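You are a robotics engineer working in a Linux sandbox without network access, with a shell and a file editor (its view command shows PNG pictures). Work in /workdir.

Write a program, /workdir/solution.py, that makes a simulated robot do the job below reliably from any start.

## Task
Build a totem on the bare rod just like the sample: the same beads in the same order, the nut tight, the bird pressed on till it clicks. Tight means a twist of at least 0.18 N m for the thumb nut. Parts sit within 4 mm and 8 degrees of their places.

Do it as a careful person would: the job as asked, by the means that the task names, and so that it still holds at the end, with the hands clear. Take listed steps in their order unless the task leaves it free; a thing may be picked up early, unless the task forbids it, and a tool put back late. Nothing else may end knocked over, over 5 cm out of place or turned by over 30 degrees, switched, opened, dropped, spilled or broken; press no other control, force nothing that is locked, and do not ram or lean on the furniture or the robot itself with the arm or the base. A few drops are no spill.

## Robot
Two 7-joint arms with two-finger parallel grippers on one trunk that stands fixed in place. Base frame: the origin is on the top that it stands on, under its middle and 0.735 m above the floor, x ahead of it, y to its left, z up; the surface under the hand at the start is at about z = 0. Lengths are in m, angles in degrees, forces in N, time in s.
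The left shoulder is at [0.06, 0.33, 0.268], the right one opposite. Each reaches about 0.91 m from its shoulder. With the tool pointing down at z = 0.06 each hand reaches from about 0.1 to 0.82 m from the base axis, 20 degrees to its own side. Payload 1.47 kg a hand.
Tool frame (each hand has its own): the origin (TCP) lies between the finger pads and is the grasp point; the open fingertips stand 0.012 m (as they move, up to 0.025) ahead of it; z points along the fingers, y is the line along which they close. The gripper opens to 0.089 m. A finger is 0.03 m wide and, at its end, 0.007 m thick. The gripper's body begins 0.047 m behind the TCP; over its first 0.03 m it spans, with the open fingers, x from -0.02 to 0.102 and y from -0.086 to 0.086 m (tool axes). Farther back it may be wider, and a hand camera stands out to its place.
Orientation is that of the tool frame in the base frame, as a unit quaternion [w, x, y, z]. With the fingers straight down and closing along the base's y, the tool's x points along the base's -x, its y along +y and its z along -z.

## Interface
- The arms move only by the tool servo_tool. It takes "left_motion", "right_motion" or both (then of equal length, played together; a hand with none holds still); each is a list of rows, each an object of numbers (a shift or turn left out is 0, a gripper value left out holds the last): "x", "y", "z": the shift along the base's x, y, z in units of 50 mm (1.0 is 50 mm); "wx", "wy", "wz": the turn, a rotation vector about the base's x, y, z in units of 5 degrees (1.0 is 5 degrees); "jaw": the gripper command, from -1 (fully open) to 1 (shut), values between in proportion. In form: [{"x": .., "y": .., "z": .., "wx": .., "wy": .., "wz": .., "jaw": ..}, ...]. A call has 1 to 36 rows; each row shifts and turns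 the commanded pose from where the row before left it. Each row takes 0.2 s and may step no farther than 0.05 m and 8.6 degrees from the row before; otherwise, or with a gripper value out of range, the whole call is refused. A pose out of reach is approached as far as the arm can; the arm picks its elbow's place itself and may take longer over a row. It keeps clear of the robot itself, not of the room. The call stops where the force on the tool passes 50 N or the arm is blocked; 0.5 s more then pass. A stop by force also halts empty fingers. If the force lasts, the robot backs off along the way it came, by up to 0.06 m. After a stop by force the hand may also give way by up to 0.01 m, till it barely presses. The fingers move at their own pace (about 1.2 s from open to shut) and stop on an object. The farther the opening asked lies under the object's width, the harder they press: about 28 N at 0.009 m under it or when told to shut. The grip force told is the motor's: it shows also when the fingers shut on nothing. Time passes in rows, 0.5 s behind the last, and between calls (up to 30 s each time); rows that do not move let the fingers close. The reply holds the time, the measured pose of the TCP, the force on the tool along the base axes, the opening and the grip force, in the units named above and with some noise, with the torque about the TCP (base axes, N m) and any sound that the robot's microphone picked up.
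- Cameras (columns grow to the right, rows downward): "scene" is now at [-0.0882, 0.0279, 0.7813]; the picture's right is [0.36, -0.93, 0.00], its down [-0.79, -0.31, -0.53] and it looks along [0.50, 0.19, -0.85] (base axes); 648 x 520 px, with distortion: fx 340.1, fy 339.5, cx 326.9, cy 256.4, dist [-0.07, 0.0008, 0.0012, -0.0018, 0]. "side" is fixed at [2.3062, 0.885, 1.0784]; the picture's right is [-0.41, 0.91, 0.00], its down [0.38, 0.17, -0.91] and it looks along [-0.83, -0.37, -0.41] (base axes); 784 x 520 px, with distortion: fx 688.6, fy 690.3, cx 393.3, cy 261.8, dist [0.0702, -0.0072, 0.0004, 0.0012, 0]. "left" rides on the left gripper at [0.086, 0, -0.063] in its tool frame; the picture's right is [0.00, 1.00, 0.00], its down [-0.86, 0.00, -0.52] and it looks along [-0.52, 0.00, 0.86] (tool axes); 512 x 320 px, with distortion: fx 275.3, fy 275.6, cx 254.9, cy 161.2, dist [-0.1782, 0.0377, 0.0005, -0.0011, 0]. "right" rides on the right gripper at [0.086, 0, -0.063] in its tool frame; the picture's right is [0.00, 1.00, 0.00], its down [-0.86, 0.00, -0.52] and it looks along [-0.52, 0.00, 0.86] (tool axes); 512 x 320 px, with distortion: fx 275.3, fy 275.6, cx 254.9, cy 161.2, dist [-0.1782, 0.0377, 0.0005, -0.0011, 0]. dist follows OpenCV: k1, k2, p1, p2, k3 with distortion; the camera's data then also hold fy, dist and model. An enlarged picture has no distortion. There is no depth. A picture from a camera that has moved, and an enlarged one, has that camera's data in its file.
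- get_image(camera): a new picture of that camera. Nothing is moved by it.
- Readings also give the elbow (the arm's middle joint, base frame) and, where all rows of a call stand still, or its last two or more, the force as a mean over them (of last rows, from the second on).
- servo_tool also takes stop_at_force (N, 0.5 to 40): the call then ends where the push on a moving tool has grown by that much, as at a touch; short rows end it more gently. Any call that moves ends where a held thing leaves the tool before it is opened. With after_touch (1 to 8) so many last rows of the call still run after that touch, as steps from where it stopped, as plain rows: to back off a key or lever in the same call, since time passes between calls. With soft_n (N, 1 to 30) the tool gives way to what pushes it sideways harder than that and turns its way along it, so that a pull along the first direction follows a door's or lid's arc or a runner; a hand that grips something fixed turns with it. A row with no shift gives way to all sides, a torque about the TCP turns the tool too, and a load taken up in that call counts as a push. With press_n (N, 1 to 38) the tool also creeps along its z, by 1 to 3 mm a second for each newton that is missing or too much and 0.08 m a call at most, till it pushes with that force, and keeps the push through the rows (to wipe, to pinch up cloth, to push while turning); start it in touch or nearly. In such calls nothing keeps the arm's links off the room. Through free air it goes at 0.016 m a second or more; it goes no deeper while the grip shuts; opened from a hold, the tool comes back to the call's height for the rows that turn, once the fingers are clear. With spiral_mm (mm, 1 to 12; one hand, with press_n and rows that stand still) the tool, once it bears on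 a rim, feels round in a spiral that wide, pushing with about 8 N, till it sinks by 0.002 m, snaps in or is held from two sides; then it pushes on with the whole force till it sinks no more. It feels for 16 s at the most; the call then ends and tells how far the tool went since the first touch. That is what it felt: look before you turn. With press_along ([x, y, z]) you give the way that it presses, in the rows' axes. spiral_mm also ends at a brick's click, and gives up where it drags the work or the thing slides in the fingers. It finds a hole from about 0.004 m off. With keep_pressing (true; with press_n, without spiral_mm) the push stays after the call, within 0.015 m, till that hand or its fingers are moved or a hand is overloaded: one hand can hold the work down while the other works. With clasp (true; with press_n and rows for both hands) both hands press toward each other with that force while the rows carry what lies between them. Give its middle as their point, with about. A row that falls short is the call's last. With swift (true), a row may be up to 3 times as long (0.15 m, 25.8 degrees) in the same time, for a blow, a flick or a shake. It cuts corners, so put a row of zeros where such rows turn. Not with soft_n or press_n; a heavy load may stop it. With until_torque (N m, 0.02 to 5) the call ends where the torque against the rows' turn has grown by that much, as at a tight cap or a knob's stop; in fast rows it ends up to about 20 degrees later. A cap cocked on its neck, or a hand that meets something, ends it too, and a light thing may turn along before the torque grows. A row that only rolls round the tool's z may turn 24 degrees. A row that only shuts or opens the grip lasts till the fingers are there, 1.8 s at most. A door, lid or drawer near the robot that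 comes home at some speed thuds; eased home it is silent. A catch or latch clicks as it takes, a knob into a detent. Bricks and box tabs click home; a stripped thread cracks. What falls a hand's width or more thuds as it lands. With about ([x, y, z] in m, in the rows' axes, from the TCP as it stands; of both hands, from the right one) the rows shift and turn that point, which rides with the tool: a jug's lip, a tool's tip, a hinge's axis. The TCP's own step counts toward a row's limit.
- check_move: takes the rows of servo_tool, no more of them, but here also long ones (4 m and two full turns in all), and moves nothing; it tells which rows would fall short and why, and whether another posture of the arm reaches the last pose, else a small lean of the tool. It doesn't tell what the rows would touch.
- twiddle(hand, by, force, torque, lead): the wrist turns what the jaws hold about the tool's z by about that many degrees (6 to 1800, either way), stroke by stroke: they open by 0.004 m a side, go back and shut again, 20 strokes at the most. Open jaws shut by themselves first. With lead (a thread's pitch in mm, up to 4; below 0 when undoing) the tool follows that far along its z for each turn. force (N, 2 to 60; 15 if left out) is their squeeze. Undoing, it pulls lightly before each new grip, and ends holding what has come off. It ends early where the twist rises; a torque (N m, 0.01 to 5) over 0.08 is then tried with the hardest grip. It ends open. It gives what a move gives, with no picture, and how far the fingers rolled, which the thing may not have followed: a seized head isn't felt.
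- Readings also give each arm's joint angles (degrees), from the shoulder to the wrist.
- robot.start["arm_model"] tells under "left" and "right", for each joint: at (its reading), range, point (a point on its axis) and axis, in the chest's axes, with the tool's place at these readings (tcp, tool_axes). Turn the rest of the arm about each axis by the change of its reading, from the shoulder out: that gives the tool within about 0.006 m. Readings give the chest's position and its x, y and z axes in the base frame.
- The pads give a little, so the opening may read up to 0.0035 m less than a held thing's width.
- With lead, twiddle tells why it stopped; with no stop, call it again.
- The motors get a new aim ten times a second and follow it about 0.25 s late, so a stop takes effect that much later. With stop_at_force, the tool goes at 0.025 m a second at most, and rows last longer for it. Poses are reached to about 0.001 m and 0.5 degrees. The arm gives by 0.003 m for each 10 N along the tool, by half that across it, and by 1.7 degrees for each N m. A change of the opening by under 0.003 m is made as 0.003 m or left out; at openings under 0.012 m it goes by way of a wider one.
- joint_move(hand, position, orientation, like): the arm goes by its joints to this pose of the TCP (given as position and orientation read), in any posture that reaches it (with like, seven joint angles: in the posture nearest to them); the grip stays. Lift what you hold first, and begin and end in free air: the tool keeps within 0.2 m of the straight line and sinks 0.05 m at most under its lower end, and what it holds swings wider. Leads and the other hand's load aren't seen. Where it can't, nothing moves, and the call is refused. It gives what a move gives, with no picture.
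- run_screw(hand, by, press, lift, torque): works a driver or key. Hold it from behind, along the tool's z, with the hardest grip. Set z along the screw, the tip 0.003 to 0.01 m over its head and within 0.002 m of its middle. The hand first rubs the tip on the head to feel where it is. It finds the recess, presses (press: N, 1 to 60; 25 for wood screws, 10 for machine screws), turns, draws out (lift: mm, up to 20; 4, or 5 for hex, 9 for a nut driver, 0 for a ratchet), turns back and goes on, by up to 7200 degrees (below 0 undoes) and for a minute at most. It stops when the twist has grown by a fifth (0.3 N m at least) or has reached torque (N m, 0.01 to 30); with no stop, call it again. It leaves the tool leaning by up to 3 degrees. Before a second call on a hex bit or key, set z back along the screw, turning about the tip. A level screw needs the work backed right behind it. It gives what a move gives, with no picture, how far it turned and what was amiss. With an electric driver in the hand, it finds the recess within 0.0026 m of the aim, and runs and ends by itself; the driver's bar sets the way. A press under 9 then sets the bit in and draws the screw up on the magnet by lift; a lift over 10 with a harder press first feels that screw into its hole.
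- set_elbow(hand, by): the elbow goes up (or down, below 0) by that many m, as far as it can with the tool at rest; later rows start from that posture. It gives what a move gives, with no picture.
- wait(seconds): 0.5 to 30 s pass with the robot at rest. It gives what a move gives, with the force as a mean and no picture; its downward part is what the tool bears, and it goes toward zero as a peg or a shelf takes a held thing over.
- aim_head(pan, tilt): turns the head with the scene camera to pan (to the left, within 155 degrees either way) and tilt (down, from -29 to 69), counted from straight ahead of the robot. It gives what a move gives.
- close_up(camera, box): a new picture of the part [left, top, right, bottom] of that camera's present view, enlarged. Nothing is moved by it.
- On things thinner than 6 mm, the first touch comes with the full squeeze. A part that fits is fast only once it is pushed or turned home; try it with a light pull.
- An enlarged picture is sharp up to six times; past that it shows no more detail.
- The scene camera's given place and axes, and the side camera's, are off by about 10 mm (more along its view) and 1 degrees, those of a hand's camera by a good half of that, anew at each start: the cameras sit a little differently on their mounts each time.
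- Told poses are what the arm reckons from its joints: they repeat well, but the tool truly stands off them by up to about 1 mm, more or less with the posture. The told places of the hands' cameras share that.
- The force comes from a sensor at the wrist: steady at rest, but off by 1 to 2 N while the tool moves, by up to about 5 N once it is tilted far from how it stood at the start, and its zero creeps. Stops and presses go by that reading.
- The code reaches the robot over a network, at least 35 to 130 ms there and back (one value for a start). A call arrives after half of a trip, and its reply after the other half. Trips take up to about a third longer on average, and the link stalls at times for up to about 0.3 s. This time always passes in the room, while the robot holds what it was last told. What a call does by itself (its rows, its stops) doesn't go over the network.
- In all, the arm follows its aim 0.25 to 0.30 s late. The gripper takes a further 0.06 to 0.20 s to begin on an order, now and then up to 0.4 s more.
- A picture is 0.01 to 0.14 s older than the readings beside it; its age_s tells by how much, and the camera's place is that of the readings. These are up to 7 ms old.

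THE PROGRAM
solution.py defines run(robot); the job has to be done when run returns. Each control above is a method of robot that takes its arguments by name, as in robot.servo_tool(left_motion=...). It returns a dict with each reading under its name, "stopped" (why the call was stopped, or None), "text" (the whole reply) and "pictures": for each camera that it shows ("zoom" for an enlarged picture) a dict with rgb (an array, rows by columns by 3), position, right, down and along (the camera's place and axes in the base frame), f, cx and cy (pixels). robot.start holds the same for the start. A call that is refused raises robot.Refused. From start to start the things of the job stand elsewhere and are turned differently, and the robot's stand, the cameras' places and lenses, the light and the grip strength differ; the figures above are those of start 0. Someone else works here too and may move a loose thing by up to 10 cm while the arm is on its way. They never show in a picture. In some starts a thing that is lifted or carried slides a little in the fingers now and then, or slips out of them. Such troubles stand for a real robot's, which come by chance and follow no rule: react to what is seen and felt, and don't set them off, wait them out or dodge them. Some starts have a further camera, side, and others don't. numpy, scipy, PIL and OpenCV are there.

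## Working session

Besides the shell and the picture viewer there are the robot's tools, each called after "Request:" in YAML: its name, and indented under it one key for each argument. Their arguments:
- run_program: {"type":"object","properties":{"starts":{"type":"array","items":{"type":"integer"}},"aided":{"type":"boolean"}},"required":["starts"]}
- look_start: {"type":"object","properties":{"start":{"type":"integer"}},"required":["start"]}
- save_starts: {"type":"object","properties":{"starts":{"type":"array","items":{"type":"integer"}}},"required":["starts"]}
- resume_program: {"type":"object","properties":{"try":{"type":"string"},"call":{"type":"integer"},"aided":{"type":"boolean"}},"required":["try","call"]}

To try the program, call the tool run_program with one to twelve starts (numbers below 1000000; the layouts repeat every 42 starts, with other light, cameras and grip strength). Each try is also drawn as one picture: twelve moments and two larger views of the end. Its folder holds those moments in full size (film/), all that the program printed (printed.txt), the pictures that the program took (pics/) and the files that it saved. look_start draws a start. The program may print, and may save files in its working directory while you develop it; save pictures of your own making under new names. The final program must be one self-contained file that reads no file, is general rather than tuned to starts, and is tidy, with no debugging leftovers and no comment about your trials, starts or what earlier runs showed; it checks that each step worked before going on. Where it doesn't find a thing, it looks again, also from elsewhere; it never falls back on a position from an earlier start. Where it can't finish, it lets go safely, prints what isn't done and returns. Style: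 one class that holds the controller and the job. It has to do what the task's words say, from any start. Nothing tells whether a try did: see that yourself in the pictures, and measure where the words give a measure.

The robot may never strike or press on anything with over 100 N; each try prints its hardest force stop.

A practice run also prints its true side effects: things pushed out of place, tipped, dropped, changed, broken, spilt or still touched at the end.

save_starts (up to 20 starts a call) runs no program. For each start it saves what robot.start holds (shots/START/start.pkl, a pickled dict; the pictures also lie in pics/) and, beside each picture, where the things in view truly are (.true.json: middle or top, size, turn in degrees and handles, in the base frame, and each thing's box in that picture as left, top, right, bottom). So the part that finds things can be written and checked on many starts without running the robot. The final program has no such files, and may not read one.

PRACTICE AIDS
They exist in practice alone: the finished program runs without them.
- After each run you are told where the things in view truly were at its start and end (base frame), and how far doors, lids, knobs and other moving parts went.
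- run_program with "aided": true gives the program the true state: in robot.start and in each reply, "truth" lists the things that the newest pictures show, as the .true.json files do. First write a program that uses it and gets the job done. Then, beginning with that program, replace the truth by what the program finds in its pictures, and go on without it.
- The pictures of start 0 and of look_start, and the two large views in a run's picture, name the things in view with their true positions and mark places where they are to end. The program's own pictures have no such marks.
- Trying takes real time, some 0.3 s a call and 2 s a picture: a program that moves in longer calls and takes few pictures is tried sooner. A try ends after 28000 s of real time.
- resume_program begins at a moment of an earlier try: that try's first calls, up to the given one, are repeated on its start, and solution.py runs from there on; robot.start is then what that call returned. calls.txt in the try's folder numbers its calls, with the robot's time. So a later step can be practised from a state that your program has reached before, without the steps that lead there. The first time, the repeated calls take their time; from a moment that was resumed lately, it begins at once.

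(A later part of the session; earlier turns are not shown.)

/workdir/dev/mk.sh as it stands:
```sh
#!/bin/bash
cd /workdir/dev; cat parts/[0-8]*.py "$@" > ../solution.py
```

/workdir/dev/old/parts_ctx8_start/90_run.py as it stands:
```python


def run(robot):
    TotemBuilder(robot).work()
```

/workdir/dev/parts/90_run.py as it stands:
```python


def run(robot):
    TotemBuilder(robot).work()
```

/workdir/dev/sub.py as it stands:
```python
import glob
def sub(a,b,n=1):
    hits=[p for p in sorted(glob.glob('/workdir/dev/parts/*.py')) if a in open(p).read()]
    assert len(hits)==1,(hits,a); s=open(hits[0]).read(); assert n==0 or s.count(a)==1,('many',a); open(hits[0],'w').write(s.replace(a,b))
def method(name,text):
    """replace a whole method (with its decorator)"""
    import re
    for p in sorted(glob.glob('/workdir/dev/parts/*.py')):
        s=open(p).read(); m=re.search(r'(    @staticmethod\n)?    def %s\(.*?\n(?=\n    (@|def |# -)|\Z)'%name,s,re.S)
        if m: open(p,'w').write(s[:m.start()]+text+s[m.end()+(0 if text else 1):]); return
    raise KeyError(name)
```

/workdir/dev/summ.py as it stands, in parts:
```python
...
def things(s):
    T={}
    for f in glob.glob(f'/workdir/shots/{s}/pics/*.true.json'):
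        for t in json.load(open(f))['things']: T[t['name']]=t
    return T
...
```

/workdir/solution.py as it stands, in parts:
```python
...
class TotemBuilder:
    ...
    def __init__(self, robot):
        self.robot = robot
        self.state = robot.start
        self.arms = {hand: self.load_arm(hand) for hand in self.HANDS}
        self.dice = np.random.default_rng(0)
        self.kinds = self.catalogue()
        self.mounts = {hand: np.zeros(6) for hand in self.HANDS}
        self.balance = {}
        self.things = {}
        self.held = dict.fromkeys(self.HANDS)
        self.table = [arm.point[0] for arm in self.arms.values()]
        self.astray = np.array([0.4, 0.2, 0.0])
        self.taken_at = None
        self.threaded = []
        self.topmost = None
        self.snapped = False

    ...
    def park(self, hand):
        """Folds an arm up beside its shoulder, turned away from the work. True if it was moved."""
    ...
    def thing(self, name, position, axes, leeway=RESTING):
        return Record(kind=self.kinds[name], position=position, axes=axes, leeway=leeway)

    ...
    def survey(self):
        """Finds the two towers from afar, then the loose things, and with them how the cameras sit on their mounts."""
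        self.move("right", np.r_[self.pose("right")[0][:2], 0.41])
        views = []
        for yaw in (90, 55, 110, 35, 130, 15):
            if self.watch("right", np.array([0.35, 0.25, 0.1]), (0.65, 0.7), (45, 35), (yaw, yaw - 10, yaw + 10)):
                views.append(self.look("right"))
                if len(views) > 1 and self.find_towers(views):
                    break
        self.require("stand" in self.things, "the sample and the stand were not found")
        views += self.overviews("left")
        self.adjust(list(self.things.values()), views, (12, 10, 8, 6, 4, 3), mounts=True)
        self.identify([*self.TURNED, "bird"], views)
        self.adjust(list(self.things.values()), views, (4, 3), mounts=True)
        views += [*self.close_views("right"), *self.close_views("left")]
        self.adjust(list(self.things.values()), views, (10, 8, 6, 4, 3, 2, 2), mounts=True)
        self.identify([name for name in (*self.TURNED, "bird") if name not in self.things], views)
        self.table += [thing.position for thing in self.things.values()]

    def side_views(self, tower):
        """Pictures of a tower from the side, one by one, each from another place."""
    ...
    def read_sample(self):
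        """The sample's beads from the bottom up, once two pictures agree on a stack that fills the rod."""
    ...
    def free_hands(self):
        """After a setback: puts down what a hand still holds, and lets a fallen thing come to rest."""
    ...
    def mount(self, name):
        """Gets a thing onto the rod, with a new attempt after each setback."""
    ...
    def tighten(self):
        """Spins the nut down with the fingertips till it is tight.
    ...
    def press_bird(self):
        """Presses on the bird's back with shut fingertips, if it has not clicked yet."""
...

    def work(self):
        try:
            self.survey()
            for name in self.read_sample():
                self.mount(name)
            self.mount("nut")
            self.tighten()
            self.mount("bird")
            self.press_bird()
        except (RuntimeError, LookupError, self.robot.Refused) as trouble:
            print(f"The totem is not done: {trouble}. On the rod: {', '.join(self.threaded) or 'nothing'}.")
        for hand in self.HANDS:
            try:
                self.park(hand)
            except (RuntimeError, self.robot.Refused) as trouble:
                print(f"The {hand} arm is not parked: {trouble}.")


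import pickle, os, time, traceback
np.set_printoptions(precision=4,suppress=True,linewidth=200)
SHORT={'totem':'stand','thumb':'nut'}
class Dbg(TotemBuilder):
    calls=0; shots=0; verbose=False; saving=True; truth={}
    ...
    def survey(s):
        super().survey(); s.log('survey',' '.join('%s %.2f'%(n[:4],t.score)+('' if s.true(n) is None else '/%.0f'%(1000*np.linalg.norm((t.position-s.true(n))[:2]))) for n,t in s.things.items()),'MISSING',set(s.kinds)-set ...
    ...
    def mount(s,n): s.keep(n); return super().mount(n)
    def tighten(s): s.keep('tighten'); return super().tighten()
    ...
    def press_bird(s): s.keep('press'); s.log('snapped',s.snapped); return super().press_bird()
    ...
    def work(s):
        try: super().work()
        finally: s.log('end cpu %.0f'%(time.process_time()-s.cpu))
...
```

View /workdir/runs/054_start81/film.png

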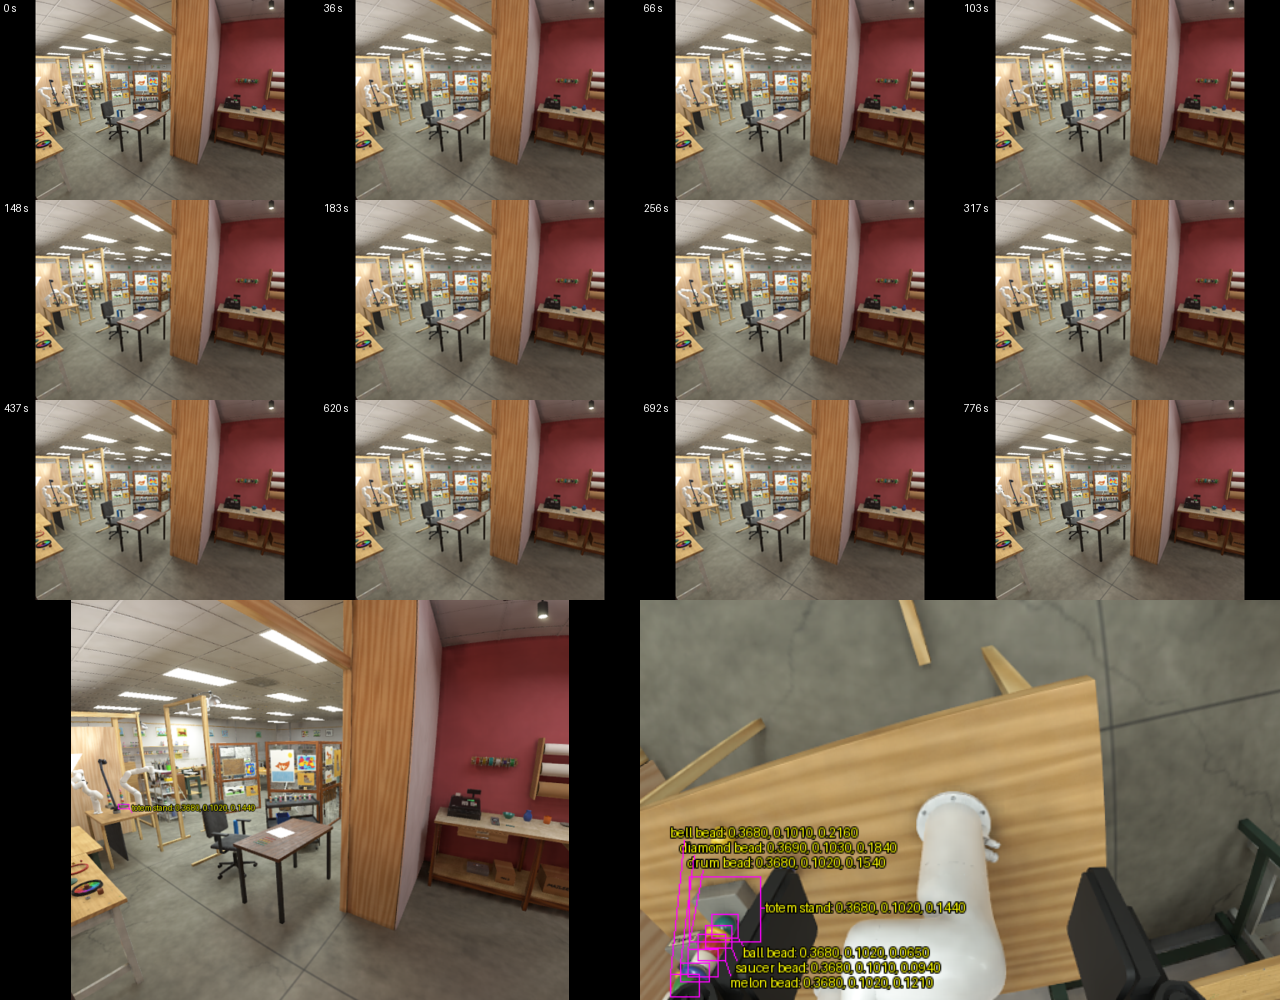

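View /tmp/m.png

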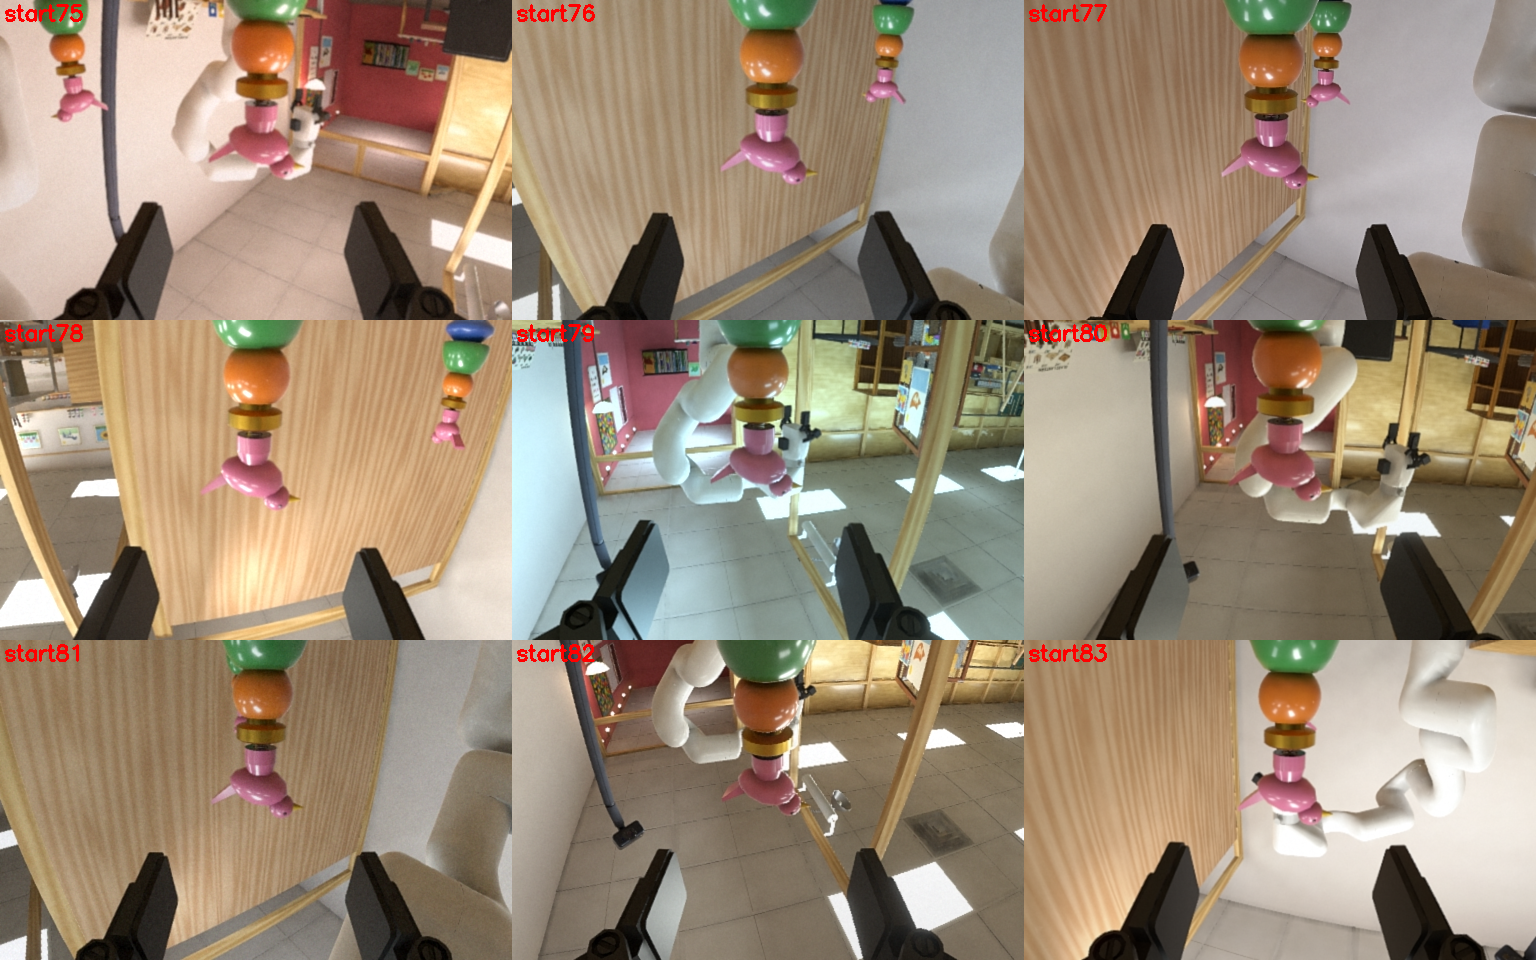

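```bash
cd /workdir/dev; cat last.py; sed -n '1,8p' ../runs/054_start79/log.txt | cut -c1-260; sed -n '28,43p' ../runs/054_start79/calls.txt | tr '\n' ';'
```

```text
"""montage of the last hand pictures of each try of a run"""
import sys,glob,cv2,numpy as np
ims=[]
for d in sorted(glob.glob(f'/workdir/runs/{sys.argv[1]}_*'),key=lambda d:int(d.split('start')[1])):
    f=sorted(glob.glob(d+'/pics/*.png'))
    im=cv2.imread(f[int(sys.argv[2]) if len(sys.argv)>2 else -1]); im=cv2.resize(im,(512,320)); cv2.putText(im,d.split('_')[-1],(4,20),0,.7,(0,0,255),2); ims.append(im)
while len(ims)%3: ims.append(ims[0]*0)
cv2.imwrite('/tmp/m.png',np.vstack([np.hstack(ims[i:i+3]) for i in range(0,len(ims),3)]))
[31 57] ASTRAY [-88. -57.  55.  80.  35.  91.  72.] [-78. -45.  62.  82.  19.  86.  82.]
[41 72] ASTRAY [-89. -56.  56.  83.  31.  94. -21.] [-75. -37.  65.  85.   8.  87.  -5.]
[52 88] survey samp 0.63/2 stan 0.57/1 sauc 0.85/1 drum 0.80/2 bell 0.78/1 barr 0.77/0 ball 0.75/1 melo 0.74/1 diam 0.74/1 bird 0.72/2 cone 0.69/1 berr 0.62/1 nut 0.52/1 MISSING set() [array([ 6.2,  3.7, -4.6]), array([-6.4,  0.9,  5.3])]
[55 94] read 55 ball saucer melon drum diamond bell berry
[58 97] read 58 ball saucer melon drum diamond bell berry
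[58 97] ==== CKPT ball cpu 16
[62 104] approach ball left tilt 0 cpu 1
[63 104]   confirm nut 63 True 0.53 err [-0.2 -0.4 -0. ] tilt 0
28 51.4 s joint_move;29 52.6 s joint_move;30 55.0 s joint_move;31 56.6 s joint_move;32 58.8 s joint_move;33 60.4 s joint_move;34 60.5 s get_image;35 63.9 s joint_move;36 64.0 s get_image;37 66.3 s joint_move;38 68.3 s joint_move;39 68.3 s get_image;40 69.9 s joint_move;41 72.2 s joint_move;42 73.8 s joint_move;43 75.3 s joint_move;
```

```bash
cd /workdir/dev; cp -r parts old/parts_ctx8_run054; cat > e.py <<'EOF'
from sub import *
method('work','''    def work(self):
        """Does the job. Where a step fails for good, it frees the hands and tells what is not done."""
        undone = ["beads", "nut", "bird"]
        try:
            self.survey()
            undone[:1] = self.read_sample()
            while undone:
                self.mount(undone[0])
                if undone[0] == "nut":
                    self.tighten()
                elif undone[0] == "bird":
                    self.press_bird()
                del undone[0]
        except (RuntimeError, LookupError, ValueError, self.robot.Refused) as trouble:
            print(f"The totem is not finished: {trouble}. Not done: {', '.join(undone)}.")
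            self.free_hands()
        for hand in self.HANDS:
            try:
                self.park(hand)
            except (RuntimeError, self.robot.Refused) as trouble:
                print(f"The {hand} arm is not parked: {trouble}.")
''')
sub('''        self.astray = np.array([0.4, 0.2, 0.0])
''','''        self.astray = None
''')
sub('''        self.table += [thing.position for thing in self.things.values()]
''','''        self.table += [thing.position for thing in self.things.values()]
        self.astray = self.things["stand"].position
''')
EOF
python e.py; ./mk.sh parts/90_run.py; wc -l ../solution.py; awk 'length>120' ../solution.py | wc -l; awk 'length>130' ../solution.py | wc -l; grep -n '.\{121,\}' parts/[0-8]*.py | cut -d/ -f2- 
```

```text
1409 ../solution.py
55
12
10_head.py:1:"""Builds a bead totem like the sample: reads the sample, threads the beads, screws the nut tight, clicks the bird on."""
10_head.py:19:    # The right arm's links with all joints at zero, from its shoulder: link, both ends, radius. The left one mirrors it.
10_head.py:25:        (3, (0.0525, -0.078, 0.293), (-0.025, -0.07, 0.365), 0.052), (3, (-0.025, -0.06, 0.365), (-0.025, 0, 0.375), 0.05),
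10_head.py:28:        (5, (-0.025, -0.02, 0.636), (-0.025, 0.02, 0.636), 0.045), (5, (-0.025, 0.02, 0.636), (-0.101, 0, 0.636), 0.046),
15_kinds.py:18:    TUMBLED = {"ball": (45, 67, 90), "melon": (72, 90), "drum": (90,), "diamond": (42,), "berry": (50, 70, 90), "barrel": (90,),
15_kinds.py:25:        "green": ((-0.25, -0.4), (-0.8, -0.75)), "blue": ((-0.1, 0.25), (-0.7, 0.8)), "pink": ((0.3, 0.12), (0.7, 0.25)),
15_kinds.py:26:        "red": ((0.6, -0.12), (1.4, -0.35)), "orange": ((0.52, -0.62), (0.8, -1.3)), "yellow": ((0.12, -0.65), (0.35, -1.7)),
20_link.py:82:                if np.abs(posture - last).max() < 0.15 or not (self.travel(hand, last, half) and self.travel(hand, half, posture)):
30_kin.py:81:        """Postures with all sorts of elbow places, and on request a flipped wrist, that reach the poses; also their poses' indices."""
30_kin.py:86:                           + [[-swivel / 2, 25, swivel, 140, np.copysign(145, swivel), -45, 0] for swivel in (-70, -35, 35, 70)] * flipped)
30_kin.py:179:        """Gap from each ball to the table, or a floor above it, and what stands there. The fingers may touch the work."""
30_kin.py:201:            room[:, far] = np.minimum(room[:, far], self.ball_gaps(centres[:, far], radii[far], centres[:, near], radii[near]))
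30_kin.py:263:                room = np.minimum(room, self.clearance(hand, path[:, ::-2], opening, load, care, **table).min(axis=(1, 2)))
35_shapes.py:35:            self.lathe(((10, 0), (10, 9.8), (7.8, 17))), ball * (19.8, 11.8, 12) @ self.turn("y", 9.6) + (-0.9, 0, 25.3),
35_shapes.py:36:            ball * 8.2 + (15, 0, 39.5), np.vstack([tail, tail * (1, -1, 1)])], 0.004, ends=(-1,), grip=(-0.002, 0, 0.012)))
40_sight.py:12:        """A hand camera's picture, freed of distortion and colour cast, with a colour label for each pixel (-1: none)."""
40_sight.py:25:        label = np.where(inside, np.argmin([self.colour_gap(rgb, colour) for colour in range(len(self.COLOURS))], axis=0), -1)
40_sight.py:80:                box = np.array([[-1, -1, 0], [1, 1, 1]]) * [self.BASE_SIDE / 2, self.BASE_SIDE / 2, self.BASE_TOP - 0.002]
40_sight.py:92:        """Visible points on a thing's silhouette and on the rim of its hole, their normals in the picture, and which are the rim's."""
40_sight.py:146:        contrast = np.linalg.norm(rgb[rows, best + 8] - rgb[rows, best + 2], axis=1) / (rgb[rows, best + 5].mean(axis=1) + 20)
40_sight.py:151:        """Shifts and turns the things, and on request the cameras' mounts, till their outlines meet the pictures' edges.
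40_sight.py:168:                        pull = np.c_[edge.normals, -(edge.normals * local[:, :2]).sum(axis=1) / local[:, 2]] * view.f / local[:, 2:]
40_sight.py:170:                        row[:, 6 * index:6 * index + 6] = np.c_[pull @ axes.T, np.cross(edge.points - thing.position, pull @ axes.T)]
40_sight.py:192:        """How well the pictures bear out a thing's outline, colour and open hole, from 0 to 1; 0 if they do not show it."""
40_sight.py:306:        """The ways in which a thing lies as laid out, or may lie after a fall: tilt, axes at all headings, leeway, handicap."""
40_sight.py:320:        """Looks for the named loose things in the pictures and notes their poses. Gives the names of those not found."""
40_sight.py:324:            for (view, pixel), (tilt, turns, leeway, handicap) in product(self.spots(views, kind), self.rest_poses(name, tumbled)):
40_sight.py:329:                    fit = self.best_fit([self.thing(name, place, axes, leeway) for axes in turns], views, 4, (10, 6, 4, 2.5, 2))
40_sight.py:330:                    if fit.score > self.GOOD_MATCH and abs(np.degrees(np.arccos(fit.axes[2, 2].clip(-1, 1))) - tilt) < 16:
40_sight.py:341:        return any(np.linalg.norm((point - thing.position)[:2]) < 0.02 for name, thing in self.things.items() if name not in ignored)
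50_job.py:12:            if self.watch(self.use(hand), np.array([x, y, 0]), (0.5, 0.55, 0.6), (20, 30, 10), range(yaw - 40, yaw + 41, 20)):
50_job.py:48:                if self.watch(self.use(hand), self.things[tower].position + [0, 0, 0.16], (0.36, 0.42, 0.5), (70, 60, 50), yaws):
50_job.py:71:        """Brings the poses of the loose things that the newest picture shows up to date. True if the named one is among them."""
50_job.py:151:        ways.sort(key=lambda way: abs(way[2][0, 2, 0]) + 0.3 * (way[0] == "right") + 0.6 * (way[2][0, :, 0] @ thing.axes[:, 2] > 0.5))
50_job.py:158:            if onward and not self.feasible(hand, *self.threadings(load), opening=opening, load=load, care=care, work="stand"):
50_job.py:176:            R = self.turn("z", np.degrees(np.arctan(R[:, 1] @ thing.axes[:, 2] / (np.cross(R[:, 1], self.UP) @ thing.axes[:, 2])))) @ R
50_job.py:186:        thing = self.thing(name, thing.position, self.things[name].axes, np.maximum(thing.leeway, [0, 0, 0.0012, 0, 0, 0]))
50_job.py:208:        guesses = [self.thing(was.kind.name, was.position - drop * self.UP, was.axes, self.SLIDING) for drop in np.arange(0, 0.02, 0.003)]
50_job.py:211:        if np.linalg.norm(now.position - was.position) < 0.002 and now.axes[:, 2] @ was.axes[:, 2] > np.cos(np.radians(2.5)):
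50_job.py:225:        """How ill spots on the table would suit a thing: close to the others, or far from the middle between the arms."""
50_job.py:226:        room = [np.linalg.norm(spots - (x, y), axis=1) - radius for name, x, y, radius, _ in self.columns() if name != ignored]
50_job.py:233:        behind = np.r_[thing.position[:2], self.support(thing.position) + self.fingertip(0) + 0.005] - thing.kind.reach * way
50_job.py:281:        """Poses and costs of the ways to thread a load: look at the rod twice, slip it on, swing the hand aside, lower, draw back.
50_job.py:283:        With the fingers down the palm meets the rod's tip early, so the hand may swing about the bead, which the rod holds
50_job.py:284:        upright. What lies the wrong way up in the fingers goes on the rod just for such a swing, and can be turned over then.
50_job.py:297:                ends = [(swung, min(seat + fall, through), 100 * fall + 8 * (swung != lean)) for swung in (lean, 50, -75)
50_job.py:309:        return [(back + 0.03 * R[:, :, 1], R), (back - 0.03 * R[:, :, 1], R), over, place(through, R), place(through, aside),
50_job.py:318:            rod = self.best_fit([self.thing("rod", stand.position, stand.axes, self.UPRIGHT_ROD)], views, spans=(5, 4, 3, 2, 2))
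50_job.py:359:        """Follows the rod's push and twist on a threaded bead, as against the free readings, till the bead runs loose."""
50_job.py:377:        """Swings the hand to the given axes about a bead on the rod's tip, so that the bead turns between the fingers."""
50_job.py:406:                self.require(self.find_towers(views) or self.find_towers(list(self.overviews(hand))), "the stand is gone")
50_job.py:449:        """Brings a hand with the fingers down to a place on the rod, with room to roll clockwise there. Gives the hand."""
50_job.py:451:        poses = [(p + 0.06 * self.UP, self.facing(yaws))] + [(p, self.facing(yaws - roll * share)) for share in (0, 1.1, 0.5)]
50_job.py:462:        The elbow swings as the wrist rolls, so the hand rolls back after each stroke and stays in the room planned for it.
50_job.py:488:                back = self.things["stand"].position - 0.003 * beak + (self.BIRD_FOOT + 0.037 + self.fingertip(0)) * self.UP
```

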